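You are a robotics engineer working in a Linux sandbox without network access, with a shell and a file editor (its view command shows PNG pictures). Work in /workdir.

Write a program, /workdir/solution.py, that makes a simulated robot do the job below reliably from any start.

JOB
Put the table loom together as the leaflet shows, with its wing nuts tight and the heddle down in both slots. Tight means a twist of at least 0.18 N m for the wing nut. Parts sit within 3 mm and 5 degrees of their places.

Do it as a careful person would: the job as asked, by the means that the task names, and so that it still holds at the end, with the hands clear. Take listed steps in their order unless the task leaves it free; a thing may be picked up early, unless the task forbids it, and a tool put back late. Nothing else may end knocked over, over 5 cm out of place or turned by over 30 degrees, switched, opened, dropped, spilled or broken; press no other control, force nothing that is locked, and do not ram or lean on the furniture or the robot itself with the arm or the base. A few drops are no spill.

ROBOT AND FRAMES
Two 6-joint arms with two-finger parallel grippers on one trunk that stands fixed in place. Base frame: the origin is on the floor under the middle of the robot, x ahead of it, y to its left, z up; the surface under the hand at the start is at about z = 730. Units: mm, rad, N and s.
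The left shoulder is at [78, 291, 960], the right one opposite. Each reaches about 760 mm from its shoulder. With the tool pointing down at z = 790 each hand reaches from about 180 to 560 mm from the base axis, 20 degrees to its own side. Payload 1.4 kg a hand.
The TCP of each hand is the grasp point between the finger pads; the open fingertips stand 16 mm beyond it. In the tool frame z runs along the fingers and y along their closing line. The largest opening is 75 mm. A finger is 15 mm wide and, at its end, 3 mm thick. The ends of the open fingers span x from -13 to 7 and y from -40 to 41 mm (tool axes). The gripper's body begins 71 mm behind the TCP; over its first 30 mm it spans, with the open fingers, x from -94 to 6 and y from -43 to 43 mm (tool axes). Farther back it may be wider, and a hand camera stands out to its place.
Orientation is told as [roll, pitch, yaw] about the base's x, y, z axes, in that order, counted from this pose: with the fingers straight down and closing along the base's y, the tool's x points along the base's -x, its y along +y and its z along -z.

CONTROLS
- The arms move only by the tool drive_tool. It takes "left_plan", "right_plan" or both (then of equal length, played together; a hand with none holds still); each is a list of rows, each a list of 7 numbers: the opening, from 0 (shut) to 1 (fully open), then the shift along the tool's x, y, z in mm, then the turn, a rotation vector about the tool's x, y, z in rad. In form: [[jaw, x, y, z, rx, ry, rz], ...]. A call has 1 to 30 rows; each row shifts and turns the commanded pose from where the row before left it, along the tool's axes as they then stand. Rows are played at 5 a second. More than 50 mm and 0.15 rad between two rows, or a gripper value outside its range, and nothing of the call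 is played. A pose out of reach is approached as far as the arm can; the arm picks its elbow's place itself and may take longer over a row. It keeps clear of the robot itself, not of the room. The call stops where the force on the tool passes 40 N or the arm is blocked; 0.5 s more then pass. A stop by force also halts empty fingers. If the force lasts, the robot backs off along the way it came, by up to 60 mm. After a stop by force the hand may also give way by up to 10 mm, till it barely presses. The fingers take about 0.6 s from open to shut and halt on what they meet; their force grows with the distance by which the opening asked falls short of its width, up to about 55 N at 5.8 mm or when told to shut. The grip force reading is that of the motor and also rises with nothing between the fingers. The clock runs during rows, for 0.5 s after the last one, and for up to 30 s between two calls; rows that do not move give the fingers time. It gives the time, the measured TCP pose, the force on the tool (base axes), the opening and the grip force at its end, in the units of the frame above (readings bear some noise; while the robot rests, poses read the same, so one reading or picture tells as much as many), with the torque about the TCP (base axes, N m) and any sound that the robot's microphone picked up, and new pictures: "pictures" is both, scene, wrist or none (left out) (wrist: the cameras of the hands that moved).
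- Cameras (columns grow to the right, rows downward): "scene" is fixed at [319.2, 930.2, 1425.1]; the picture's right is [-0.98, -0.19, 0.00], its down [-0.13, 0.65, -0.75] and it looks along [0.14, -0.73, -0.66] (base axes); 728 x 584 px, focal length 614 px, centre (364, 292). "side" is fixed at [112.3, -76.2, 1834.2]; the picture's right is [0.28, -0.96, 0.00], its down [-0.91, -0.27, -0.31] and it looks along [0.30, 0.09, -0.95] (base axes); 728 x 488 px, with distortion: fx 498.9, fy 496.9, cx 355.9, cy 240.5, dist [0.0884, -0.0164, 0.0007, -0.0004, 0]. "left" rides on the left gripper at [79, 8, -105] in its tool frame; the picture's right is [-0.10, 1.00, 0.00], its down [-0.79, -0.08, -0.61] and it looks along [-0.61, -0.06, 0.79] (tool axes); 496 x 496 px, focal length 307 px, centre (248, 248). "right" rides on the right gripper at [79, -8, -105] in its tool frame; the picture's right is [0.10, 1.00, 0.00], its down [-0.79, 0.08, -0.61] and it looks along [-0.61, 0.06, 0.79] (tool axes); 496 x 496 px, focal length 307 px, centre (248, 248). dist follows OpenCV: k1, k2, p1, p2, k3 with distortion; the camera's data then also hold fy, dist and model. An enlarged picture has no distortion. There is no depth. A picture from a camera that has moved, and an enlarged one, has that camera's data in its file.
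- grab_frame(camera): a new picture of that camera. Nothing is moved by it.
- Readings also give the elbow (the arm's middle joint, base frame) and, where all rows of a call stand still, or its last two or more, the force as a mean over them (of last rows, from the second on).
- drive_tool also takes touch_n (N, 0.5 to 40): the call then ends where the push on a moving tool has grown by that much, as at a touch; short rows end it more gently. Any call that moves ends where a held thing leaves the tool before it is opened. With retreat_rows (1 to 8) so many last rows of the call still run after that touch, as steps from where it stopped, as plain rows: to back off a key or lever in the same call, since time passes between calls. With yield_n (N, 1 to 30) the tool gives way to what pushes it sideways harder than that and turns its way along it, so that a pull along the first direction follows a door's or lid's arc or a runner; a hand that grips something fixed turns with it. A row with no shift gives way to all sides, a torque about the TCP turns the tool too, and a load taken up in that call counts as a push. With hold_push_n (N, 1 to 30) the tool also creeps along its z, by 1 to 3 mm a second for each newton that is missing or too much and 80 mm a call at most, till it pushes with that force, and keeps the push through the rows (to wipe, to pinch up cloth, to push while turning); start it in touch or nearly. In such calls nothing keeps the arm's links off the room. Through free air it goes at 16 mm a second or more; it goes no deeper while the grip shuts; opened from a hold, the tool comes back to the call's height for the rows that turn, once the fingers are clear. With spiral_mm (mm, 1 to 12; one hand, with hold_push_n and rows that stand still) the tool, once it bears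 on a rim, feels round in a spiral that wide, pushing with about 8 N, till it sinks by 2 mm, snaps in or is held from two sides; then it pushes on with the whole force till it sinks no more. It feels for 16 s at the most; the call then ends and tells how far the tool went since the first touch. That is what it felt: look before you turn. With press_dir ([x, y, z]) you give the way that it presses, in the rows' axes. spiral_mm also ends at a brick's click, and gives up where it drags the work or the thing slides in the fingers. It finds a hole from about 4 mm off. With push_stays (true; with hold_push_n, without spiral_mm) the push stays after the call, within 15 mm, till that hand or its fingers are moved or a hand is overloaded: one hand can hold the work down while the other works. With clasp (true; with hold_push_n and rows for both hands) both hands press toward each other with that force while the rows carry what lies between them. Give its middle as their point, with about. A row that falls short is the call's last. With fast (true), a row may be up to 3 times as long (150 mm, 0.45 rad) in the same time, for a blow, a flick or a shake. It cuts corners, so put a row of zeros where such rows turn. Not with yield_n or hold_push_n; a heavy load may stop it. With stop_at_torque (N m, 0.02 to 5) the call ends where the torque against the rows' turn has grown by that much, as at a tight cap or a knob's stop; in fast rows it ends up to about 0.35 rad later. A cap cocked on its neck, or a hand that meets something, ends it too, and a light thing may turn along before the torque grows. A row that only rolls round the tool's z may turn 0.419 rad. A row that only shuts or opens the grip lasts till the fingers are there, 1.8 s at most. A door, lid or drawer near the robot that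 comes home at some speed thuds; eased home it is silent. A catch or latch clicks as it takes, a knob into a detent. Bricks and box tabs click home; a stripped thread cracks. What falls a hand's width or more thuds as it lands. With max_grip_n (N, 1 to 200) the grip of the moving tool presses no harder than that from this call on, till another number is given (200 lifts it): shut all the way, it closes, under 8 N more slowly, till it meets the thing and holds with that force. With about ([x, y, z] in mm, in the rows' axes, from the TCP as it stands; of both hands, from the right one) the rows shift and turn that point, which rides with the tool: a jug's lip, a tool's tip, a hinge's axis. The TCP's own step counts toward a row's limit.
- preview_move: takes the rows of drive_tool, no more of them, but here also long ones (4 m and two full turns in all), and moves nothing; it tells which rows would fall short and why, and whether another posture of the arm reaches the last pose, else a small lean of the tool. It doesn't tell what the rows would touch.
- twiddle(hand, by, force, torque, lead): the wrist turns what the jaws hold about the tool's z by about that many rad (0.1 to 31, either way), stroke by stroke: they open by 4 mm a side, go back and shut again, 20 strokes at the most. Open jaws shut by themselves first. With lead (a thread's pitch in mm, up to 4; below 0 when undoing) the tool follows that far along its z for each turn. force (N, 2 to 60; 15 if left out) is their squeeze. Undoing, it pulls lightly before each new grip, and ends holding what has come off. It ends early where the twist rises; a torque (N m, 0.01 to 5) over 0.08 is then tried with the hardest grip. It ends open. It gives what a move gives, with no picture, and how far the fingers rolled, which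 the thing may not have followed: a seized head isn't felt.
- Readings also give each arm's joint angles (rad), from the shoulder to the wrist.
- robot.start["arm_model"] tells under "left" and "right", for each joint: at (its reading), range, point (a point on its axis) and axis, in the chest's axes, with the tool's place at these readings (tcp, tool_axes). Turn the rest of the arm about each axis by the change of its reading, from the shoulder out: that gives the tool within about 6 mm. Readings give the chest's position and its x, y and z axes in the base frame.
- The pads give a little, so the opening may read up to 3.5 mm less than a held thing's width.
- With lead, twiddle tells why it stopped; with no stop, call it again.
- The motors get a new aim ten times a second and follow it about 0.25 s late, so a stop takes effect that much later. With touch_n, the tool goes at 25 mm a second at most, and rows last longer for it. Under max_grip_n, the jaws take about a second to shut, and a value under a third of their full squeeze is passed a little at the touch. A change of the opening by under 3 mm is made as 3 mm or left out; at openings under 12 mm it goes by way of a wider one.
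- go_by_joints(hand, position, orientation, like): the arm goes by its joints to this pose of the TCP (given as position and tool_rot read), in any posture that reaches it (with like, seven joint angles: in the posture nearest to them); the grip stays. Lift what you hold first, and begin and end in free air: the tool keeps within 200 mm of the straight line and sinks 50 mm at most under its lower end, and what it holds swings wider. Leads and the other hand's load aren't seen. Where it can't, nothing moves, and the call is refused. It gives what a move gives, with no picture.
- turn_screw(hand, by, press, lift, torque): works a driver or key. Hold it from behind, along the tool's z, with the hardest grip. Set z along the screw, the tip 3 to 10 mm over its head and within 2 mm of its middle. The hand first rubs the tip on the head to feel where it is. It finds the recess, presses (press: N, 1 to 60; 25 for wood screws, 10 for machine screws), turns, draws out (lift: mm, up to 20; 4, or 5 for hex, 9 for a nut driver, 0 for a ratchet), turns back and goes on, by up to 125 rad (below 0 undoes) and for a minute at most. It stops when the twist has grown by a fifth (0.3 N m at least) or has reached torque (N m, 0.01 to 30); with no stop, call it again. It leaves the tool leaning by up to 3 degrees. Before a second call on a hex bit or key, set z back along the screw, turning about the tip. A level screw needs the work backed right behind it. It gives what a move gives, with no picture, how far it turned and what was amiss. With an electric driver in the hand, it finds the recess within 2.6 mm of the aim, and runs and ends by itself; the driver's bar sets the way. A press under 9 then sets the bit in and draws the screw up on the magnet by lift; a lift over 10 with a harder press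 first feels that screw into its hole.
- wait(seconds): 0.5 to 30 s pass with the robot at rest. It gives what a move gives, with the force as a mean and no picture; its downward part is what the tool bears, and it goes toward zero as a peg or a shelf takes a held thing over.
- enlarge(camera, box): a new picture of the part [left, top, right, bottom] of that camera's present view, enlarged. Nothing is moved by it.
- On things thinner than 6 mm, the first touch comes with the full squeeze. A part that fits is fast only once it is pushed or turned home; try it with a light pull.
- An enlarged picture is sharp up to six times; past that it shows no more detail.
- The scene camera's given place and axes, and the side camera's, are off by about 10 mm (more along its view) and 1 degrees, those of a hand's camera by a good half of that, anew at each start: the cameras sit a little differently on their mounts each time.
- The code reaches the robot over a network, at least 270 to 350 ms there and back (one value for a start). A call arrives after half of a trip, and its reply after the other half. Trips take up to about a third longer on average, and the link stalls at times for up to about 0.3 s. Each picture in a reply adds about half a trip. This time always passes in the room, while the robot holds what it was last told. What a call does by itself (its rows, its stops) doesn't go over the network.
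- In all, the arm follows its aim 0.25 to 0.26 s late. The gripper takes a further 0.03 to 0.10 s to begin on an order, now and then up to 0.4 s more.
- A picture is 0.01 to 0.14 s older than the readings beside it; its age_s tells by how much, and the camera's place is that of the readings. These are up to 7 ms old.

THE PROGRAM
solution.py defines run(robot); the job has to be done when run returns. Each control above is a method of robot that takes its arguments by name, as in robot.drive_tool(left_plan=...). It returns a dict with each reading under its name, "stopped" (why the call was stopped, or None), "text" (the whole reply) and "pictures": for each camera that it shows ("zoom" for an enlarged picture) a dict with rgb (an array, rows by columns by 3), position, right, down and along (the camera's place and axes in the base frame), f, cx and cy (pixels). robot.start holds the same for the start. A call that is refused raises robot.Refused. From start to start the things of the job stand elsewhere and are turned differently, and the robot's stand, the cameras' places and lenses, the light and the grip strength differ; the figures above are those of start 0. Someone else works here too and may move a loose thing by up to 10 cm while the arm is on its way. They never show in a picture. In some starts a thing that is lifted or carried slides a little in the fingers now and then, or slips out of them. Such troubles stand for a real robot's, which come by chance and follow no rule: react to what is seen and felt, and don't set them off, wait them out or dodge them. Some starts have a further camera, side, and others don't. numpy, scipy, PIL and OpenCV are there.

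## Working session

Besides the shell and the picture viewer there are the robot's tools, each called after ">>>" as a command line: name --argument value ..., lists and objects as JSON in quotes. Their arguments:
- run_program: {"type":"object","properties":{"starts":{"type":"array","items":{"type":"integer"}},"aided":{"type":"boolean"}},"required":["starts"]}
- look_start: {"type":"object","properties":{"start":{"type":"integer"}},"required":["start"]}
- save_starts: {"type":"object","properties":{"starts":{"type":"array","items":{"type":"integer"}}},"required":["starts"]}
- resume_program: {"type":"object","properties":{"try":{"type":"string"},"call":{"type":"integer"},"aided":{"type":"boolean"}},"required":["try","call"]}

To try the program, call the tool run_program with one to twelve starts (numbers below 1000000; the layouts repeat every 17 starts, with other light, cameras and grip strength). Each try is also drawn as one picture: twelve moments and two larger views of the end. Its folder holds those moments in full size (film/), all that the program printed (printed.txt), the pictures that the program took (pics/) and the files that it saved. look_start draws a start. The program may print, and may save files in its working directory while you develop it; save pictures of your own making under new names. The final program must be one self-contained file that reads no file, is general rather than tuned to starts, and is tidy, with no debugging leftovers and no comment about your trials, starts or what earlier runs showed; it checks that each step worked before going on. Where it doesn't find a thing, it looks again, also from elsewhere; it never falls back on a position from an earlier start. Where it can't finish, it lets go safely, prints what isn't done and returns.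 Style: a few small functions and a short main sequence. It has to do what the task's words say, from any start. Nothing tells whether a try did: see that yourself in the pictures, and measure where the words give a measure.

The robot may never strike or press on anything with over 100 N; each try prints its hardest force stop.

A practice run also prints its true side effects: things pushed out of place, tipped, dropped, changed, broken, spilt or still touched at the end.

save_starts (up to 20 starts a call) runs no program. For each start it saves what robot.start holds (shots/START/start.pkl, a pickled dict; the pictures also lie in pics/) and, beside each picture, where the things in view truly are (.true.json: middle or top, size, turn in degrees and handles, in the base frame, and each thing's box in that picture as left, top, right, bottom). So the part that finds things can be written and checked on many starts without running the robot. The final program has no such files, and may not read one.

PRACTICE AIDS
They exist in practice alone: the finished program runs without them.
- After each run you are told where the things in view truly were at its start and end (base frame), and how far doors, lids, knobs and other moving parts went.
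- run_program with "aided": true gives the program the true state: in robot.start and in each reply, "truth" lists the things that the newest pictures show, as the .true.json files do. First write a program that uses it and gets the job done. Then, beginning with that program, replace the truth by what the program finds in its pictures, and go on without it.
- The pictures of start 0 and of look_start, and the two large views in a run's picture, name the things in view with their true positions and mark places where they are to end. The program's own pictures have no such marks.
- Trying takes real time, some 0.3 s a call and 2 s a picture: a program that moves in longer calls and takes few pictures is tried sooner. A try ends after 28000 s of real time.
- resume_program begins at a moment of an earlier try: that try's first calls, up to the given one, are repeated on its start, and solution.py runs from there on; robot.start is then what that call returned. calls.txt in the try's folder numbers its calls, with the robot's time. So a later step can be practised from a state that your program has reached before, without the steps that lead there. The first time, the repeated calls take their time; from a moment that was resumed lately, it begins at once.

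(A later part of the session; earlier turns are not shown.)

```bash
cd /workdir; cat src/c_vision.py src/d_chain.py src/e_arm.py
```

```text
# ---------------------------------------------------------------- fitting outlines

COLOURS = {  # mean and spread of redness, yellowness and brightness
    "table": ((0, 0, -0.2), (0.02, 0.025, 0.25)),
    "black": ((-0.01, -0.025, -1.3), (0.025, 0.03, 0.27)),
    "floor": ((0.02, 0.18, -0.7), (0.025, 0.06, 0.3)),
    "pale": ((0.12, 0.23, -0.1), (0.03, 0.05, 0.28)),
    "wood": ((0.23, 0.36, -0.35), (0.035, 0.05, 0.28)),
    "red": ((0.44, 0.3, -0.55), (0.055, 0.07, 0.3)),
    "brown": ((0.23, 0.15, -1.05), (0.055, 0.055, 0.27)),
    "brass": ((0.21, 0.67, -0.5), (0.05, 0.16, 0.3)),
    "teal": ((-0.45, -0.06, -0.65), (0.11, 0.04, 0.3)),
}


class View:
    """A picture from a hand camera, with the joint angles and finger gap it was taken at."""

    def __init__(self, arm, picture):
        self.arm, self.q, self.gap = arm, arm.q, arm.gap
        self.rgb, self.f = picture["rgb"], picture["f"]
        self.centre = np.array([picture["cx"], picture["cy"]]) - 0.5
        self.size = np.array(self.rgb.shape[1::-1])
        image = np.log(cv2.GaussianBlur(self.rgb.astype(np.float32), (0, 0), 0.9) + 150)
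        image += 2 * (image - image.mean(2, keepdims=True))  # colour counts for more than shade
        gx, gy = (cv2.Sobel(image, cv2.CV_32F, dx, 1 - dx, scale=0.125) for dx in (1, 0))
        self.tensor = np.dstack([(gx * gx).mean(2), (gy * gy).mean(2), (gx * gy).mean(2)])
        self.shares = None
        SNAPS[0] += 1; self.n = SNAPS[0]  #dbg
        self.update()

    def update(self):
        self.tool = self.arm.pose(self.q)
        self.pose = self.tool @ self.arm.mount()

    def project(self, points):
        c = apply(inv(self.pose), points)
        return c[..., :2] / np.maximum(c[..., 2:], 1e-3) * self.f + self.centre

    def ridges(self, blur):
        """The picture's edges as blurred lines: per pixel, cosine and sine of twice their normal's angle."""
        xx, yy, xy = cv2.split(self.tensor)
        power, angle = cv2.cartToPolar(xx - yy, 2 * xy)
        step = np.dstack([np.cos(angle / 2), np.sin(angle / 2)])
        pixels = np.indices(power.shape, np.float32)[::-1].transpose(1, 2, 0)
        crest = power >= np.maximum(*(cv2.remap(power, pixels + s * step, None, cv2.INTER_LINEAR) for s in SIDES))
        lines = np.dstack([xx - yy, 2 * xy]) * (crest / (power + 0.013 ** 2))[..., None]
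        return cv2.GaussianBlur(lines.astype(np.float32), (0, 0), blur) * blur * 2.5

    def tint(self):
        """Per pixel: redness, yellowness and brightness, as logarithms and against the table's white."""
        image = np.log(cv2.GaussianBlur(self.rgb.astype(np.float32), (0, 0), 0.8) + 10) - self.arm.white
        red, yellow, bright = image[..., 0] - image[..., 1], image[..., 1] - image[..., 2], image.max(2)
        red = np.where(self.rgb[..., 0] > 245, np.maximum(red, np.minimum(0.55 * yellow, 0.15)), red)  # overexposed
        return np.dstack([red, yellow, bright - np.percentile(bright, 90)]).astype(np.float32)

    def share(self, colours):
        """Per pixel: the chance that it has one of these colours."""
        if self.shares is None:
            tint = self.tint()
            odds = {name: (1 + (((tint - np.float32(mean)) / np.float32(sd)) ** 2).sum(2) / 8) ** -6 / np.prod(sd)
                    for name, (mean, sd) in COLOURS.items()}
            total = sum(odds.values())
            self.shares = {name: np.uint8(255 * o / total) for name, o in odds.items()}
            self.shares["warm"] = np.uint8(255 * np.clip(tint[..., :2].sum(2) / 0.7, 0, 1))
            self.shares["edge"] = cv2.dilate(np.uint8(255 * (self.tensor[..., :2].sum(2) > 0.02 ** 2)), np.ones((5, 5)))
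        return sum(self.shares[name] for name in colours.split()) / np.float32(255)

    def clear(self):
        """A coarse mask of the pixels that the gripper does not hide."""
        u = (np.stack(np.meshgrid(*[np.arange(64)] * 2), 2).reshape(-1, 2) + 0.5) * self.size / 64
        mount = self.arm.mount()
        far = apply(mount, np.c_[(u - self.centre) / self.f, np.ones(len(u))] * 300)
        hidden = hand_shape(round(self.gap)).hides(mount[:3, 3], far, 2.0)
        return cv2.resize(np.float32(~hidden).reshape(64, 64), self.size)


def outline(view, shape, T, others, rim_only=False):
    """Indices and weights of a shape's edge points that the view shows."""
    eye = apply(inv(T), view.pose[:3, 3])
    a, b = (((eye - shape.points) * n).sum(1) > 0 for n in (shape.left, shape.right))
    u = view.project(apply(T, shape.points))
    shown = (a != b) | (a & shape.sharp & (not rim_only))
    i = np.flatnonzero(shown & (u > 3).all(1) & (u < view.size - 4).all(1))
    i = i[~shape.hides(eye, shape.points[i])]
    for other, X, margin in others:
        i = i[~other.hides(apply(inv(X), view.pose[:3, 3]), apply(inv(X) @ T, shape.points[i]), margin)]
    return i, (shape.weight * np.where(a != b, 1.0, 0.5))[i]


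def linearise(view, shape, T, i, pivot):
    """Pixels and outward normals of edge points, and how they move with a twist about the pivot."""
    p = apply(T, shape.points[i])
    u = view.project(p)
    along = view.project(p + 0.1 * shape.along[i] @ T[:3, :3].T) - u
    out = view.project(p + 0.1 * (shape.left + shape.right)[i] @ T[:3, :3].T) - u
    n = along[:, ::-1] * (-1, 1) / (norm(along)[:, None] + 1e-12)
    n[(n * out).sum(1) < 0] *= -1
    local, steps = apply(inv(pivot), p), np.diag([1e-2] * 3 + [1e-4] * 3)
    return u, n, np.array([(view.project(apply(pivot @ twist(e), local)) - u) / e.sum() for e in steps])


def scan(image, u, n, s):
    return cv2.remap(image, (u[:, None] + s[:, None] * n[:, None]).astype(np.float32), None,
                     cv2.INTER_CUBIC, borderMode=cv2.BORDER_REPLICATE)


def find_edges(view, u, n, reach):
    """Offset and strength of the best edge across each point."""
    s = np.arange(-int(2.5 * reach) - 2, int(2.5 * reach) + 3)
    xx, yy, xy = scan(view.tensor, u, n, s).transpose(2, 0, 1)
    power = xx * n[:, :1] ** 2 + yy * n[:, 1:] ** 2 + 2 * xy * n[:, :1] * n[:, 1:]
    g, across = np.sqrt(np.maximum([power, xx + yy - power], 0))
    a, b, c = g[:, :-2], g[:, 1:-1], g[:, 2:]
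    offset = s[1:-1] + 0.5 * (a - c) / np.minimum(a - 2 * b + c, -1e-6)
    strength = np.maximum(b - across[:, 1:-1], 0) * ((b >= a) & (b > c))
    w = strength ** 2 / (strength ** 2 + 0.011 ** 2)
    best = np.arange(len(u)), (w * np.sqrt(strength) / (1 + (offset / reach) ** 2)).argmax(1)
    return np.where(w[best] > 0, offset[best], 0), w[best]


def find_border(share, u, n, reach):
    """Offset and strength of the place where a colour ends, going outward across each point."""
    width = max(2, int(reach / 3))
    s = np.arange(-int(2 * reach) - width, int(2 * reach) + width + 1)
    total = scan(share, u, n, s).cumsum(1)
    fall = (2 * total[:, width:-width] - total[:, :-2 * width] - total[:, 2 * width:]) / width
    offset = s[width:-width] + 0.5
    best = (fall / (1 + (offset / (2 * reach)) ** 2)).argmax(1)
    return offset[best], np.clip(fall[np.arange(len(u)), best], 0, 1)


def fit(views, shape, start, spread, pivot=None, others=(), reaches=(4, 3, 2, 1.5, 1.2, 1), colour=None, guess=None):
    """Moves a shape onto its edges, or onto the border of its colour, in the views.

    spread says how far it may shift and turn about the pivot. Gives the pose, the share of
    the outline that was found, and the information matrix.
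    """
    pivot, T = start if pivot is None else pivot, start if guess is None else guess
    for step, reach in enumerate(reaches):
        if step % 3 == 0:
            shown = [outline(v, shape, T, [*others, *hand_of(v, shape)], colour is not None) for v in views]
        H = np.diag(np.asarray(spread, float) ** -2)
        pull, found, total = -H @ untwist(inv(pivot) @ T @ inv(start) @ pivot), 0, 10
        for view, (i, weight) in zip(views, shown):
            if len(i):
                u, n, J = linearise(view, shape, T, i, pivot)
                J = (J * n).sum(2).T
                offset, w = find_border(view.share(colour), u, n, reach) if colour else find_edges(view, u, n, reach)
                w = w * weight / (1 + (offset / reach) ** 2) ** 2
                H, pull = H + (J.T * w) @ J / reach ** 2, pull + (J.T * w) @ offset / reach ** 2
                found, total = found + w.sum(), total + weight.sum()
        T = pivot @ twist(np.linalg.solve(H, pull)) @ inv(pivot) @ T
    return T, found / total, H


def agreement(views, shape, T, moves, pivot, others, blur):
    """How much of a shape's outline lies on edges after each of these small twists about the pivot."""
    total = np.zeros(len(moves))
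    for view in views:
        i, weight = outline(view, shape, T, [*others, *hand_of(view, shape)])
        if len(i):
            u, n, J = linearise(view, shape, T, i, pivot)
            lines = cv2.remap(view.ridges(blur), np.float32(u + np.tensordot(moves, J, 1)), None, cv2.INTER_LINEAR)
            total += np.maximum(lines[..., 0] * (n[:, 0] ** 2 - n[:, 1] ** 2) + lines[..., 1] * 2 * n[:, 0] * n[:, 1], 0) @ weight
    return total


def search(views, shape, start, spread, span, pivot=None, others=()):
    """Like fit, but first tries a grid of moves within the span. Gives the pose, its quality and a score."""
    pivot, steps = start if pivot is None else pivot, np.repeat((1, 1.3 / shape.radius), 3)
    moves = np.array(list(product(*(np.arange(-n, n + 1) for n in np.rint(span / steps))))) * steps
    scores = agreement(views, shape, start, moves, pivot, others, 2.0) - norm(moves / spread) ** 2 / 2
    fits = []
    for _ in range(5):
        best = moves[scores.argmax()]
        scores[norm((moves - best)[:, :3]) < 2.9] = -np.inf
        T, quality, _ = fit(views, shape, start, spread, pivot, others, (3, 2.5, 2, 2, 1.5, 1.5),
                            guess=pivot @ twist(best) @ inv(pivot) @ start)
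        odds = norm(untwist(inv(pivot) @ T @ inv(start) @ pivot) / spread) ** 2 / 2
        fits.append((T, quality, agreement(views, shape, T, np.zeros((1, 6)), pivot, others, 1.0)[0] - odds))
    return max(fits, key=lambda r: r[2])


# ---------------------------------------------------------------- arms

class Chain:
    """An arm's kinematics: base yaw, three pitch joints, wrist yaw and roll."""
    JOINTS = [0, 1, 3, 4, 5, 6]
    AXES = np.eye(3)[[2, 1, 1, 1, 0, 2]]
    ZERO = np.array([0, 0, 0, 0, PI / 2, 0])

    def __init__(self, start, side):
        model = start["arm_model"][side]
        chest = frame(start["chest position"], np.array(start["chest axes"]).T)
        self.low, self.high = np.array(model["range"])[self.JOINTS].T
        self.links, T = [], np.eye(4)
        sense = model["axis"][0][2]
        angles = (np.array(model["at"])[self.JOINTS] - self.ZERO) * (sense, 1, 1, 1, sense, sense)
        used = [(1, 1, 1), (1, 0, 1), (0, 0, 1), (1, 0, 1), (0, 0, 1), (0, 0, 0)]
        for point, axis, angle, mask in zip(np.array(model["point"])[self.JOINTS], self.AXES, angles, used):
            self.links.append(apply(inv(T), point) * mask)
            T = T @ frame(self.links[-1], rot(axis * angle))
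        self.tool = frame(apply(inv(T), model["tcp"]))
        self.chest, self.foot = chest, apply(chest, self.links[0])
        self.low[2] = self.straight()

    def frames(self, q):
        out = [self.chest]
        for link, axis, angle in zip(self.links, self.AXES, q - self.ZERO):
            out.append(out[-1] @ frame(link, rot(axis * angle)))
        return out[1:]

    def fk(self, q):
        return self.frames(q)[-1] @ self.tool

    def ik(self, X, least=0.0):
        """Joint angles for a pose; beyond the reach the elbow comes out with the least bend."""
        W = inv(self.chest) @ X @ inv(self.tool)
        x, y, z = W[:3, 3] - self.links[0]
        base = np.arctan2(y, x)
        R = rot((0, 0, -base)) @ W[:3, :3]
        pitch = np.arctan2(R[0, 2], R[2, 2]) % (2 * PI)
        r = np.hypot(x, y) - self.links[1][0] - self.links[4][2] * np.sin(pitch)
        z -= self.links[1][2] + self.links[4][2] * np.cos(pitch)
        upper, fore = norm(self.links[2]), norm(self.links[3])
        bend = np.arccos(np.clip((r * r + z * z - upper ** 2 - fore ** 2) / (2 * upper * fore), -1, np.cos(least)))
        shoulder = np.arctan2(r, z) - np.arctan2(fore * np.sin(bend), upper + fore * np.cos(bend))
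        elbow = bend + self.straight()
        return np.array([base, shoulder, elbow, pitch - shoulder - elbow,
                         PI / 2 - np.arcsin(R[1, 2]), np.arctan2(R[1, 0], R[1, 1])])

    def straight(self):
        return np.arctan2(-self.links[3][0], self.links[3][2])

    def slack(self, q):
        """How far the joints are from their limits and the elbow from straight."""
        return min((q - self.low).min(), (self.high - q).min(), (q[2] - self.straight() - 0.2) / 2)

    def levers(self, q):
        """The lever of the hand's weight about each joint, in units of 100 mm."""
        frames = self.frames(q)
        centre = apply(frames[-1], self.tool[:3, 3] * (0, 0, 0.4))
        arms = [(F[:3, :3] @ axis, centre - F[:3, 3]) for F, axis in zip(frames, self.AXES)]
        return np.array([a[1] * d[0] - a[0] * d[1] for a, d in arms]) / 100


class Arm:
    """An arm with its camera. Poses are true ones: the calibrated errors are allowed for."""
    FRICTION = np.array([3.5, 11, 8, 6, 3, 6]) * 1e-3
    SPREAD = np.r_[[0.015] * 3, [0.05] * 3, [0.003] * 3, 13, 4, 4, 3, 3, 6, [0.007] * 3]
    GUARD = np.array([(x, y * s, z, r) for s in SIDES for x, y, z, r in  # balls that the robot keeps off itself
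                      [(-6, 42, -7, 17), (-5, 46, -53, 25), (-83, 51, -56, 21), (-2, 46, -76, 25),
                       (110, 12, -118, 0), (-42, 0, -137, 47), (-33, 0, -192, 39)]])

    def __init__(self, robot, side):
        self.robot, self.side, self.chain = robot, side, Chain(robot.start, side)
        self.errors = np.zeros(18)  # joint offsets, flex of the pitch joints, foot, camera mount
        self.jaw = self.jaw_sent = 1.0
        self.lead, self.white = np.zeros(6), np.zeros(3)
        self.read(robot.start)
        self.optics = robot.start["pictures"][side]
        self.lens = inv(self.chain.fk(self.q)) @ camera_pose(self.optics)
        self.anchor()

    def read(self, reply):
        R = Rotation.from_euler("xyz", reply[self.side + "_tool_rot"]).as_matrix() @ DOWN
        self.q = self.chain.ik(frame(reply[self.side + "_position"], R))
        self.reply, self.gap = reply, reply[self.side + "_finger_gap"]

    def anchor(self):
        """Takes the present reading as the goal."""
        self.goal, self.command = self.q, self.chain.fk(self.q)

    def trim(self):
        """After a move through free air: takes up most of the lasting error between command and reading."""
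        reading = self.chain.fk(self.q + self.lead)
        self.command = between(self.command, reading, 0.6 * (norm(rotvec(inv(reading) @ self.command)) < 0.08))

    def slip(self, q):
        return self.errors[:6] + np.r_[0, self.errors[6:9], 0, 0] * self.chain.levers(q)

    def pose(self, q=None):
        q = self.q if q is None else q
        return frame(self.errors[9:12]) @ self.chain.fk(q + self.slip(q))

    def mount(self):
        return self.lens @ twist(self.errors[12:])

    def joints(self, X):
        q = self.chain.ik(frame(-self.errors[9:12]) @ X, 0.13)
        return q - self.slip(q)

    def slack(self, X):
        """How far a pose is from the limits of the joints and of the reach."""
        q = self.chain.ik(frame(-self.errors[9:12]) @ X)
        return min(self.chain.slack(q - self.errors[:6]), self.chain.slack(q))

    def limits(self):
        """The joints' ranges as they are read. The stops lie at the true angles."""
        return self.chain.low - np.minimum(self.errors[:6], 0), self.chain.high - np.maximum(self.errors[:6], 0)

    def leeway(self, X):
        """How far the robot reckons the hand to be from its shelf and from this arm's foot."""
        if X[0, 3] > 400:
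            return 100.0
        c = apply(self.chain.fk(self.joints(X)), self.GUARD[:, :3])
        gaps = np.array([(c[:, 0] - 156, c[:, 2] - 863), (norm(c[:, :2] - self.chain.foot[:2]) - 60, c[:, 2] - 1025)])
        return (np.hypot(*np.maximum(gaps, 0).swapaxes(0, 1)) + np.minimum(gaps.max(1), 0) - self.GUARD[:, 3]).min()

    def bones(self, q):
        """Points along the forearm and about the hand."""
        corners = [F[:3, 3] for F in self.chain.frames(q)[2:5]]
        return np.vstack([*np.linspace(corners[:-1], corners[1:], 6), apply(self.chain.fk(q), self.GUARD[:, :3])])

    def row(self, q):
        moving = np.abs(q - self.goal) > 4e-4
        self.lead = np.where(moving, np.sign(q - self.goal) * self.FRICTION, self.lead)
        last, self.command, self.goal = self.command, self.chain.fk(q + self.lead), q
        return [float(v) for v in (self.jaw, *untwist(inv(last) @ self.command))]

    def follow(self, path, rest=1, swing=0.105, **options):
        """Sets the fingers, then drives through joint goals, leading each joint by its friction. True if not stopped."""
        rows = [[float(self.jaw)] + [0.0] * 6] if self.jaw != self.jaw_sent else []
        self.jaw_sent = self.jaw
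        low, high = self.limits()
        for q in np.clip([*path, *[path[-1]] * rest], low + 0.03, high - 0.03):
            start, step = self.goal, inv(self.chain.fk(self.goal)) @ self.chain.fk(q)
            way = 300 * abs(q[0] - start[0]) + norm(step[:3, 3])
            count = int(max(way / 320, np.abs(q - start).max(), norm(rotvec(step))) / swing) + 1
            rows += [self.row(start + (q - start) * (i + 1) / count) for i in range(count)]
        return all(self.drive(rows[i:i + 30], **options) for i in range(0, len(rows), 30))

    def drive(self, rows, **options):
        try:
            self.read(self.robot.drive_tool(**{self.side + "_plan": rows}, **options))
        except self.robot.Refused as refusal:
            self.anchor()
            raise Trouble(f"a move was refused ({refusal})") from refusal
        if self.reply["stopped"] or "out of reach" in self.reply["text"]:
            note("HALT", self.reply["stopped"], [l for l in self.reply["text"].split("\n") if "reach" in l])  #dbg
            self.anchor()
            return False
        return True

    def straight(self, start, end, step=10.0):
        count = int(max(norm(end[:3, 3] - start[:3, 3]) / step, norm(rotvec(inv(start) @ end)) / 0.1)) + 1
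        return [self.joints(between(start, end, (i + 1) / count)) for i in range(count)]

    def move(self, X, step=10.0, **options):
        """Goes to a pose along a straight line, step mm in a row."""
        return self.follow(self.straight(self.pose(self.goal), X, step), **options)

    def miss(self):
        """The way from where the tool is to its goal."""
        return (self.pose(self.goal) - self.pose())[:3, 3]

    def grip(self, width, force=200):
        self.jaw = float(np.clip(width / 75, 0, 1))
        self.follow([self.goal], rest=2, max_grip_n=force)

    def snap(self, box=None):
        if box is None:
            picture = self.robot.grab_frame(camera=self.side)["pictures"][self.side]
        else:
            picture = self.robot.enlarge(camera=self.side, box=[int(v) for v in box])["pictures"]["zoom"]
        self.q = self.chain.ik(camera_pose(picture) @ inv(self.lens))
        return picture
```

```bash
cd /workdir; cat src/f_calib.py src/g_find.py src/h_bench.py
```

```text
# ---------------------------------------------------------------- calibration

def white_of(views):
    """The camera's colour cast, from the commonest tint among the bright pixels."""
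    pixels = np.log(np.vstack([v.rgb[:200:3, ::3].reshape(-1, 3) for v in views]) + 10.0)
    pixels = pixels[(pixels.min(1) > np.log(90)) & (pixels.max(1) < np.log(260))]
    pixels -= pixels.mean(1, keepdims=True)
    white = np.zeros(3)
    for radius in (0.16, 0.1, 0.06, 0.04):
        white = np.median(pixels[norm(pixels - white) < radius], axis=0)
    return white


def sight(view, T, H, noise):
    """A measured camera pose in the frame of the thing seen, and the matrix that weighs its error."""
    covariance = np.linalg.inv(H) + np.diag(np.repeat(noise, 3) ** 2)
    return view, inv(T) @ view.pose, np.linalg.cholesky(np.linalg.inv(covariance)).T


def adjust(arms, bed, bed_sights, hand_sights):
    """Finds the arms' errors and the bed's pose that explain the sights best."""
    def residual(x):
        for arm, errors in zip(arms, x[3:].reshape(2, -1)):
            arm.errors = errors * Arm.SPREAD
        T = shift(x[0], x[1], TABLE, x[2] / 100)
        misses = [W @ untwist(inv(T @ C) @ v.arm.pose(v.q) @ v.arm.mount()) for v, C, W in bed_sights]
        misses += [W @ untwist(inv(C) @ v.arm.mount()) for v, C, W in hand_sights]
        return np.concatenate([x[3:], *(m / (1 + m @ m / 16) ** 0.25 for m in misses)])

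    start = np.concatenate([(*bed[:2, 3], 100 * yaw_of(bed)), *(a.errors / Arm.SPREAD for a in arms)])
    x = least_squares(residual, start, method="lm", max_nfev=300, xtol=1e-6, ftol=1e-4).x
    residual(x)
    return shift(x[0], x[1], TABLE, x[2] / 100)


def bed_sights(views, bed):
    spread, sights = [15] * 3 + [0.06] * 3, []
    for view in views:
        view.update()
        rough = fit([view], SHAPES["bed top"], bed, spread, view.pose, (), (30, 24, 18, 12, 8, 6, 4, 3), "pale")[0]
        T, quality, H = max((fit([view], SHAPES["bed"], X, spread, view.pose, (), (4, 3, 2, 2, 1.5, 1.2, 1, 1))
                             for X in (rough, bed)), key=lambda r: r[1])
        QS.append(quality)  #dbg
        if quality > 0.55:
            sights.append(sight(view, T, H, (0.7, 0.002)))
    return sights


def hand_sight(view):
    hand, spread = hand_shape(round(view.gap)), [3, 3, 5, 0.007, 0.007, 0.007]
    T = fit([view], hand, view.tool, spread, view.pose, (), (20, 16, 12, 8, 5, 3), "black floor")[0]
    T, quality, H = fit([view], hand, T, spread, view.pose)
    return quality, sight(view, T, H, (0.3, 0.003))


def facing(views, bed):
    """The bed's pose, turned so that its red mark and its brass pins are where they belong."""
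    def marks(T):
        spots = [("red", (0, -100), 20), ("brass", (66, -39), 28), ("brass", (-66, -39), 28)]
        return sum(overhead(views, colour, apply(T, table_grid(at, (10, 10))), z).sum() for colour, at, z in spots)
    return max(bed, bed @ shift(yaw=PI), key=marks)


# ---------------------------------------------------------------- finding parts

LOOKS = {  # main colours, further colours at the rim, and the heights between which the body lies
    "bed top": ("pale", "", 18, 20), "loom": ("pale wood red brown", "", 18, 20),
    "shuttle": ("red teal", "brown", 6, 16), "riser": ("black", "", 2, 14),
    "rail": ("wood", "pale", 6, 18), "beam": ("red", "brown", 6, 16), "nut": ("brass", "wood", 2, 14),
    "block": ("brown", "red", 8, 34), "heddle": ("wood", "", 56, 68),
}
COUNTS = {"shuttle": 1, "riser": 4, "rail": 2, "beam": 2, "nut": 4, "block": 2, "heddle": 1}
CELL = 2.5
LYING = (6, 6, 0.1, 0.001, 0.001, 0.25)


def table_grid(centre, half):
    axes = [np.arange(c - h, c + h, CELL) for c, h in zip(centre, half)]
    return np.stack(np.meshgrid(*axes, [0.0], indexing="ij"), 3)[:, :, 0]


GRID = table_grid((510, 80), (370, 640))


def overhead(views, colours, grid, z):
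    """How much of these colours the views show at a level, as if seen from straight above."""
    total, weights, points = 0, 0.01, grid + (0, 0, z)
    for view in views:
        u, ray = np.float32(view.project(points)), points - view.pose[:3, 3]
        steep = (ray[..., 2] ** 2 / (ray * ray).sum(2)) ** 3
        weight = cv2.remap(view.clear(), u, None, cv2.INTER_LINEAR) * steep
        total, weights = total + weight * cv2.remap(view.share(colours), u, None, cv2.INTER_LINEAR), weights + weight
    return np.float32(total / weights)


def silhouette(things, grid, margin):
    """The cells of a grid that the things cover from above, grown by a margin."""
    mask = np.zeros(grid.shape[:2], np.uint8)
    for shape, T, *_ in things:
        for solid in shape.solids:
            corners = np.int32((apply(T, solid) - grid[0, 0])[:, 1::-1] / CELL * 16)
            cv2.fillConvexPoly(mask, cv2.convexHull(corners), 1, shift=4)
    size = 2 * int(margin / CELL) + 1
    return np.float32(cv2.dilate(mask, cv2.getStructuringElement(cv2.MORPH_ELLIPSE, (size, size))))


def footprint(shape, yaw, margin):
    """A shape's silhouette as a filter kernel."""
    half = CELL * int((norm(shape.skin[:, :2]).max() + 20) / CELL)
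    return silhouette([(shape, shift(yaw=yaw))], table_grid((1e-3, 1e-3), (half + 1e-3, half + 1e-3)), margin)


def candidates(kind, views, level, count, free=1, colours=None):
    """The likeliest poses of a kind: its colour within its outline, and none around it."""
    (main, _, low, high), shape = LOOKS[kind], SHAPES[kind]
    level += STAND * (kind == "heddle")
    own = sum(overhead(views, colours or main, GRID, level + z) for z in (low, high)) / 2
    on_table = level == TABLE and kind in COUNTS and not colours
    around = overhead(views, "table", GRID, TABLE + high / 2) if on_table else 1 - own
    yaws = [0.0] if kind == "riser" else np.arange(0, PI, min(0.26, 7 / shape.radius))
    scores = []
    for yaw in yaws:
        inside, near, far = (footprint(shape, yaw, margin) for margin in (0, 5, 13))
        scores.append(cv2.filter2D(own * free, -1, inside / inside.sum(), borderType=cv2.BORDER_CONSTANT)
                      * cv2.filter2D(around, -1, (far - near) / (far - near).sum(), borderType=cv2.BORDER_CONSTANT))
    score, turn, found = np.max(scores, 0), np.argmax(scores, 0), []
    while len(found) < count and score.max() > 0.08:
        at = np.unravel_index(score.argmax(), score.shape)
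        found.append((shift(*GRID[at][:2], level, yaws[turn[at]]), score[at]))
        local = np.abs(apply(inv(found[-1][0]), GRID)[..., :2])
        score[(local < np.abs(shape.skin[:, :2]).max(0) + 12).all(2)] = 0
    return found


def best_views(views, kind, T, count):
    def worth(view):
        ray = T[:3, 3] - view.pose[:3, 3]
        return outline(view, SHAPES[kind], T, ())[1].sum() * ray[2] ** 2 / norm(ray) ** 3
    return sorted(views, key=worth, reverse=True)[:count]


def match(kind, views, T, others=(), colours=None):
    """Fits a lying part that is roughly at T. Gives the pose and how well colour and edges agree."""
    shape, colours, results = SHAPES[kind], colours or " ".join(LOOKS[kind][:2]), []
    for yaw in np.arange(4) * PI / 4 if kind in ("nut", "block") else [0]:
        X = T @ shift(yaw=yaw)
        if kind == "heddle":
            X, agree, _ = fit(views, shape, X, LYING[:5] + (0.05,), others=others, reaches=(8, 6, 4, 3, 2, 2))
        else:
            X, agree, _ = fit(views, shape, X, LYING, others=others, reaches=(8, 6, 4, 3, 3, 2), colour=colours)
        results.append((agree, X))
    agree, X = max(results, key=lambda r: r[0])
    X, quality, _ = fit(views, shape, X, LYING, others=others, reaches=(3, 2, 2))
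    return X, np.sqrt(agree * quality)


def find(views, wanted, free, level, least, phantoms):
    """The wanted numbers of parts that lie at a level, on free cells of the grid, if seen at least that well.

    Where little is asked, they are also sought by mere warmth of colour, as tinted light calls for.
    Phantoms are places where a part has been sought in vain.
    """
    scored, found = [], []
    for kind, colours in product(wanted, (None, "warm")[:1 + (least < 0.3)]):
        for T, score in candidates(kind, views, level, wanted[kind] + 4, free, colours) if wanted[kind] else []:
            X, quality = match(kind, best_views(views, kind, T, 3), T, (), colours)
            vain = sum(p.kind == kind and norm((p.pose - X)[:2, 3]) < 25 for p in phantoms)
            scored.append((quality ** 0.7 * score ** 0.3 * 0.85 ** vain, kind, X))
    for quality, kind, X in sorted(scored, key=lambda r: -r[0]):
        cells = silhouette([(SHAPES["heddle on stand" if kind == "heddle" else kind], X)], GRID, 0)
        if quality > least and (cells * free).sum() > 0.75 * cells.sum():
            if sum(k == kind for k, _ in found) < wanted[kind]:
                found.append((kind, X))
                free = free * (1 - cells)
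            note("found" if found[-1][1] is X else "spare", kind, X[:3, 3].round(), round(quality, 2))  #dbg
    return found


# ---------------------------------------------------------------- the bench

SURVEY = [(215, 400, 1000, 0), (370, 400, 1020, 0.1), (430, 370, 1060, 0.45),
          (430, 130, 1060, 0.45), (360, 130, 1010, 0.1), (215, 130, 1000, 0)]
BED_VIEWS = [(330, 0, 0), (290, 1.3, 0), (300, 0, 0.5), (360, -0.6, 0.2), (290, -1.3, 0)]
CRUISE = TABLE + 118


def raised(T, z):
    return shift(z=z) @ T


def flat(T, z=TABLE):
    return shift(*T[:2, 3], z, yaw_of(T))


def turns(count):
    return np.array([shift(yaw=2 * PI * i / count) for i in range(count)])


def nearest(kind, T, old):
    """Of the poses that look the same as T, the one nearest to the old one."""
    change = yaw_of(old) - yaw_of(T)
    return T @ shift(yaw=change if kind == "riser" else change - wrap(change, PI))


def reachable(arm, X):
    """X, moved level as far as is needed to bring it into reach and clear of the robot."""
    inward = (arm.chain.foot - X[:3, 3])[:2]
    for _ in range(50):
        q = arm.joints(X)
        if q[2] < arm.chain.straight() + 0.2 or q[3] > arm.limits()[1][3] - 0.06:
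            X = shift(*(4 * np.sign(q[1]) * inward / norm(inward))) @ X
        elif arm.leeway(X) < 6:
            X = shift(4) @ X
        else:
            break
    return X


def aimed(arm, target, distance, turn, lean, roll=0.0):
    """A tool pose from which the camera has the target in the clear part of its picture."""
    out = target - arm.chain.foot
    R = rot((0, 0, np.arctan2(out[1], out[0]) + turn)) @ rot((0, -lean, 0)) @ rot((0, 0, roll)) @ DOWN
    return frame(target - R @ (arm.lens[:3, 3] + distance * np.array([-0.34, 0, 0.94])), R)


def top_pose(arm, target, distance, roll, lean):
    """The steepest pose in reach for a look at the target, or None."""
    poses = (aimed(arm, target, distance, 0, lean + more, roll) for more in np.arange(0, 1.0, 0.1))
    return next((X for X in poses if arm.slack(X) > 0.08), None)


def side_pose(arm, T, other=None):
    """The best pose for a look at the long side of a part at T, clear of the other arm, or None."""
    target = T[:3, 3] + (0, 0, 20)
    body = np.vstack([other.bones(other.q) + (0, 0, z) for z in (-100, -50, 0, 50)]) if other else np.zeros((1, 3))

    def worth(X):
        ray = (X @ arm.lens)[:3, 3] - target
        gap = min(cdist(arm.bones(q), body).min() for q in np.linspace(arm.q, arm.joints(X), 6))
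        return abs(ray @ T[:3, 1]) / norm(ray) - norm(ray) / 1500 + min(0, gap - 165) / 60

    poses = [aimed(arm, target, *way) for way in product(range(300, 550, 60), np.arange(-4, 5) / 4, (0, 0.2, 0.4, 0.6))]
    best = max((X for X in poses if arm.slack(X) > 0.1 and arm.leeway(X) > 10 and X[0, 3] > 150), key=worth, default=None)
    note("side pose", arm.side, None if best is None else (worth(best), best[:3, 3].round(), cdist(arm.bones(arm.joints(best)), body).min(), (apply(inv(T), (best @ arm.lens)[:3, 3])).round()))  #dbg
    return best if best is not None and worth(best) > -0.15 else None


def home(arm):
    side = np.sign(arm.chain.foot[1])
    return tool_pose((200, 430 * side, 1000), 0.6 * side)


def cruise(arm, X, load=()):
    """Goes to X over everything on the table. The load is given as points in the tool frame."""
    points = np.vstack([*hand_shape(75, True).solids, *load])

    def high(T):
        return reachable(arm, raised(T, max(0, CRUISE - apply(T, points)[:, 2].min())))

    for _ in range(3):
        start = arm.pose(arm.goal)
        a, b = arm.joints(high(start)), arm.joints(high(X))
        across = [arm.joints(high(arm.pose(q))) for q in np.linspace(a, b, int(np.abs(b - a).max() / 0.085) + 2)]
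        if arm.follow(arm.straight(start, high(start), 25) + across[1:] + arm.straight(high(X), X, 25)):
            return arm.trim()
        if arm.reply["stopped"]:
            break
        if norm((arm.pose() - X)[:3, 3]) < 20:
            return
    raise Trouble("the arm was stopped on its way")


def look(arm, T=None, half=None):
    """A view from where the arm is; with T, an enlarged one that reaches half mm around T."""
    if T is None:
        return View(arm, arm.snap())
    x, y, z = apply(inv(arm.pose() @ arm.mount()), T[:3, 3])
    size = np.clip(arm.optics["f"] * half / z, 42, 248)
    u = np.clip(np.array([x, y]) / z * arm.optics["f"] + 248, size, 496 - size)
    return View(arm, arm.snap(np.r_[u - size, u + size]))


class Part:
    """A thing on the table: its kind, its pose, and its seat on the bed once it is there."""

    def __init__(self, kind, pose):
        self.kind, self.shape, self.pose = kind, SHAPES[kind], pose
        self.seat, self.tight, self.on_stand = None, False, kind == "heddle"
        self.moves = self.tightenings = 0


class Bench:
    """The arms and all that is known about the things in front of them."""

    def __init__(self, robot):
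        self.arms = [Arm(robot, "left"), Arm(robot, "right")]
        self.parts, self.bed = [], Part("bed", np.eye(4))
        self.loom, self.bare, self.mishaps, self.phantoms = self.bed.shape, None, [], []
        self.busy, self.carried = None, None  # the arm at work; the plan for what it holds
        self.watcher = None  # the other arm, while it looks on

    def loose(self, *kinds):
        return [p for p in self.parts if p.seat is None and p.kind in (kinds or COUNTS)]

    def seated(self, *kinds):
        return [p for p in self.parts if p.seat is not None and p.kind in (kinds or COUNTS)]

    def things(self, *but):
        """Shape, pose and a margin of doubt for the bed, the parts and the heddle's stand."""
        stands = [(SHAPES["stand"], flat(p.pose), 1.0) for p in self.parts if p.on_stand and p not in but]
        return stands + [(p.shape, p.pose, 1.0) for p in (self.bed, *self.parts) if p not in but]

    def set_bed(self, T):
        self.bed.pose = flat(T)
        for part in self.seated():
            part.pose = self.bed.pose @ part.seat

    def fix(self, part, seat):
        """Notes that a part is in a seat, or with None that it is not. Firm ones serve as landmarks."""
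        part.seat = seat
        self.set_bed(self.bed.pose)
        firm = [(p.shape, p.seat) for p in self.seated("shuttle", "riser", "rail", "beam", "block")]
        self.loom = joined([(self.bed.shape, np.eye(4)), *firm])

    def lose(self, part):
        self.parts.remove(part)
        self.phantoms.append(part)
        self.fix(part, None)
        raise Trouble(f"the {part.kind} is not where it should be")

    def doubt(self, arm, X):
        """What speaks against a pose: the mishaps that the arm has had in or near it."""
        return sum(2 * np.exp(-(norm((X - M)[:2, 3]) / 40) ** 2 - (norm(rotvec(inv(M) @ X)) / 0.4) ** 2)
                   for other, M in self.mishaps if other is arm)

    def park(self, arm):
        self.travel(arm, home(arm))
        self.busy = None

    def travel(self, arm, X):
        """Goes to X once the other arm is out of the way."""
        watcher, self.watcher = self.watcher, None
        if watcher:
            cruise(watcher, home(watcher))
        if self.busy not in (None, arm):
            self.park(self.busy)
        self.busy = arm
        cruise(arm, X, [apply(self.carried.held, self.carried.part.shape.skin)] if self.carried else [])

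    def watch(self, T):
        """Has the idle arm look on from the side at the long part that goes to T, if there is room for it."""
        arm = next(arm for arm in self.arms if arm is not self.busy)
        X = side_pose(arm, T, self.busy)
        if X is not None:
            self.watcher, arm.jaw = arm, 1.0
            cruise(arm, X)

    def views(self, arm, poses):
        found = []
        for X in poses:
            if X is not None:
                self.travel(arm, reachable(arm, X))
                found.append(look(arm))
        return found

    def survey(self, arm, attempt):
        """Views of an arm's half of the table; each attempt takes them from somewhat elsewhere."""
        side, ahead, aside = np.sign(arm.chain.foot[1]), 25 - 25 * np.cos(2 * attempt), 30 * np.sin(1.2 * attempt)
        arm.jaw = 1.0
        return self.views(arm, [tool_pose((x + ahead, y * side + 50 + aside, z), 0, tilt) for x, y, z, tilt in SURVEY])

    def circle_bed(self, arm, ways):
        return self.views(arm, [top_pose(arm, self.bed.pose[:3, 3] + (0, 0, 18), *way) for way in ways])

    def spot_bed(self, views):
        """Finds the bed by its colours, turned as nearly as before as its outline allows."""
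        kind = "loom" if self.seated("rail") else "bed top"
        spots = candidates(kind, views, TABLE, 1)
        if not spots:
            raise Trouble("the bed is not found")
        T = spots[0][0]
        if self.bare is not None:
            T = T @ shift(yaw=PI / 2 * round((yaw_of(self.bed.pose) - yaw_of(T)) / (PI / 2)))
        return flat(fit(views, SHAPES[kind], T, (20, 20, 1, 0.004, 0.004, 0.2), None, (), (30, 24, 18, 12), LOOKS[kind][0])[0])

    def calibrate(self, views):
        """Calibrates the arms and their cameras on the bare bed, and so finds its exact pose."""
        hands = []
        for arm in self.arms:
            own = [v for v in views if v.arm is arm]
            arm.white = white_of(own)
            hands += [s for _, s in sorted(map(hand_sight, own), key=lambda r: -r[0])[:2]]
        self.set_bed(self.spot_bed(views))
        views = views + [view for arm in self.arms[::-1] for view in self.circle_bed(arm, BED_VIEWS)]
        for ways in (turns(4)[:2], turns(1), turns(1)):
            sights, bed = max(((bed_sights(views, T), T) for T in self.bed.pose @ ways), key=lambda r: len(r[0]))
            if len(sights) < 6:
                raise Trouble("the bed is not found")
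            bed = adjust(self.arms, bed, sights, hands)
            for view in views:
                view.update()
            self.set_bed(facing(views, bed))
            note("bed", self.bed.pose[:2, 3], 57.3 * yaw_of(self.bed.pose), len(sights))  #dbg
        if min(sum(view.arm is arm for view, *_ in sights) for arm in self.arms) < 4:
            raise Trouble("a camera does not show the bed well enough")

    def see_loom(self, views, hiding=()):
        """The bed's pose as these views show it, with their small errors of height and tilt, or None."""
        others = [*((p.shape, p.pose, 1.5) for p in self.seated("nut", "heddle")), *hiding]
        T, quality, _ = search(views, self.loom, self.bed.pose, (4, 4, 3, 0.012, 0.012, 0.012), (12, 12, 0, 0, 0, 0.024),
                               frame(views[0].tool[:3, 3]), others)
        note("   bed", quality, untwist(inv(self.bed.pose) @ T) * DEG)  #dbg
        record("locate", self, views, hiding=[(o[1]) for o in hiding], result=T, quality=quality)  #dbg
        if quality < 0.3:  #dbg
            show(views[0], [(self.loom, T)])  #dbg
        return T if quality > 0.3 else None

    def locate(self, views, hiding=()):
        T = self.see_loom(views, hiding)
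        if T is None:
            raise Trouble("the bed is not where it was")
        self.set_bed(T)
        return T

    def refind_bed(self, views):
        """Finds the bed again, near its last place or else where its colours are."""
        view = best_views(views, "bed", self.bed.pose, 1)
        spread, span = (12, 12, 5, 0.02, 0.02, 0.06), (16, 16, 0, 0, 0, 0.07)
        fits = [search(view, self.loom, T, spread, span) for T in (self.bed.pose, self.spot_bed(views))]
        self.set_bed(max(fits, key=lambda r: r[2])[0])
        self.locate(view)

    def gather(self, views):
        """Finds the parts that are missing: on the table, else on the bed, and nuts also on the beams."""
        def cover(parts, margin=0):
            return silhouette([(p.shape, p.pose) for p in parts], GRID, margin)

        for least, level in product((0.38, 0.2), (0, 20, 68)):
            wanted = {kind: count - sum(p.kind == kind for p in self.parts) for kind, count in COUNTS.items()}
            area = (1 - silhouette(self.things(self.bed), GRID, 0)) * (cover([self.bed]) == (level > 0))
            if level == 68:
                wanted, area = {"nut": wanted["nut"]}, cover(self.seated("beam"), 14) * (1 - cover(self.seated("nut")))
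            self.parts += [Part(*found) for found in find(views, wanted, area, TABLE + level, least, self.phantoms)]
        for nut, at in product(self.loose("nut"), BOLTS):
            on_bed = inv(self.bed.pose) @ nut.pose
            if norm(on_bed[:3, 3] - (*at, 68)) < 7:
                self.fix(nut, shift(*at, 72, yaw_of(on_bed)))

    def explore(self, attempt):
        """Looks the table over for the bed, the loose parts and bare places."""
        for arm in self.arms:
            self.park(arm)
        views = [view for arm in self.arms for view in self.survey(arm, attempt)]
        if self.bare is None:
            self.calibrate(views)
        else:
            views += self.circle_bed(self.busy, BED_VIEWS[:3])
            self.refind_bed(views)
        self.parts = [p for p in self.parts if p.pose[2, 3] > TABLE + 15 or (p.kind == "heddle" and not p.on_stand)]
        self.gather(views)
        table = overhead(views, "table", GRID, TABLE) - overhead(views, "edge", GRID, TABLE) / 2
        self.bare = np.maximum(cv2.GaussianBlur(table, (0, 0), 1) > 0.45, silhouette(self.things(), GRID, 22))
        cv2.imwrite(f"bare{attempt}.png", np.uint8(self.bare * 255 - 100 * silhouette(self.things(), GRID, 0)))  #dbg
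```

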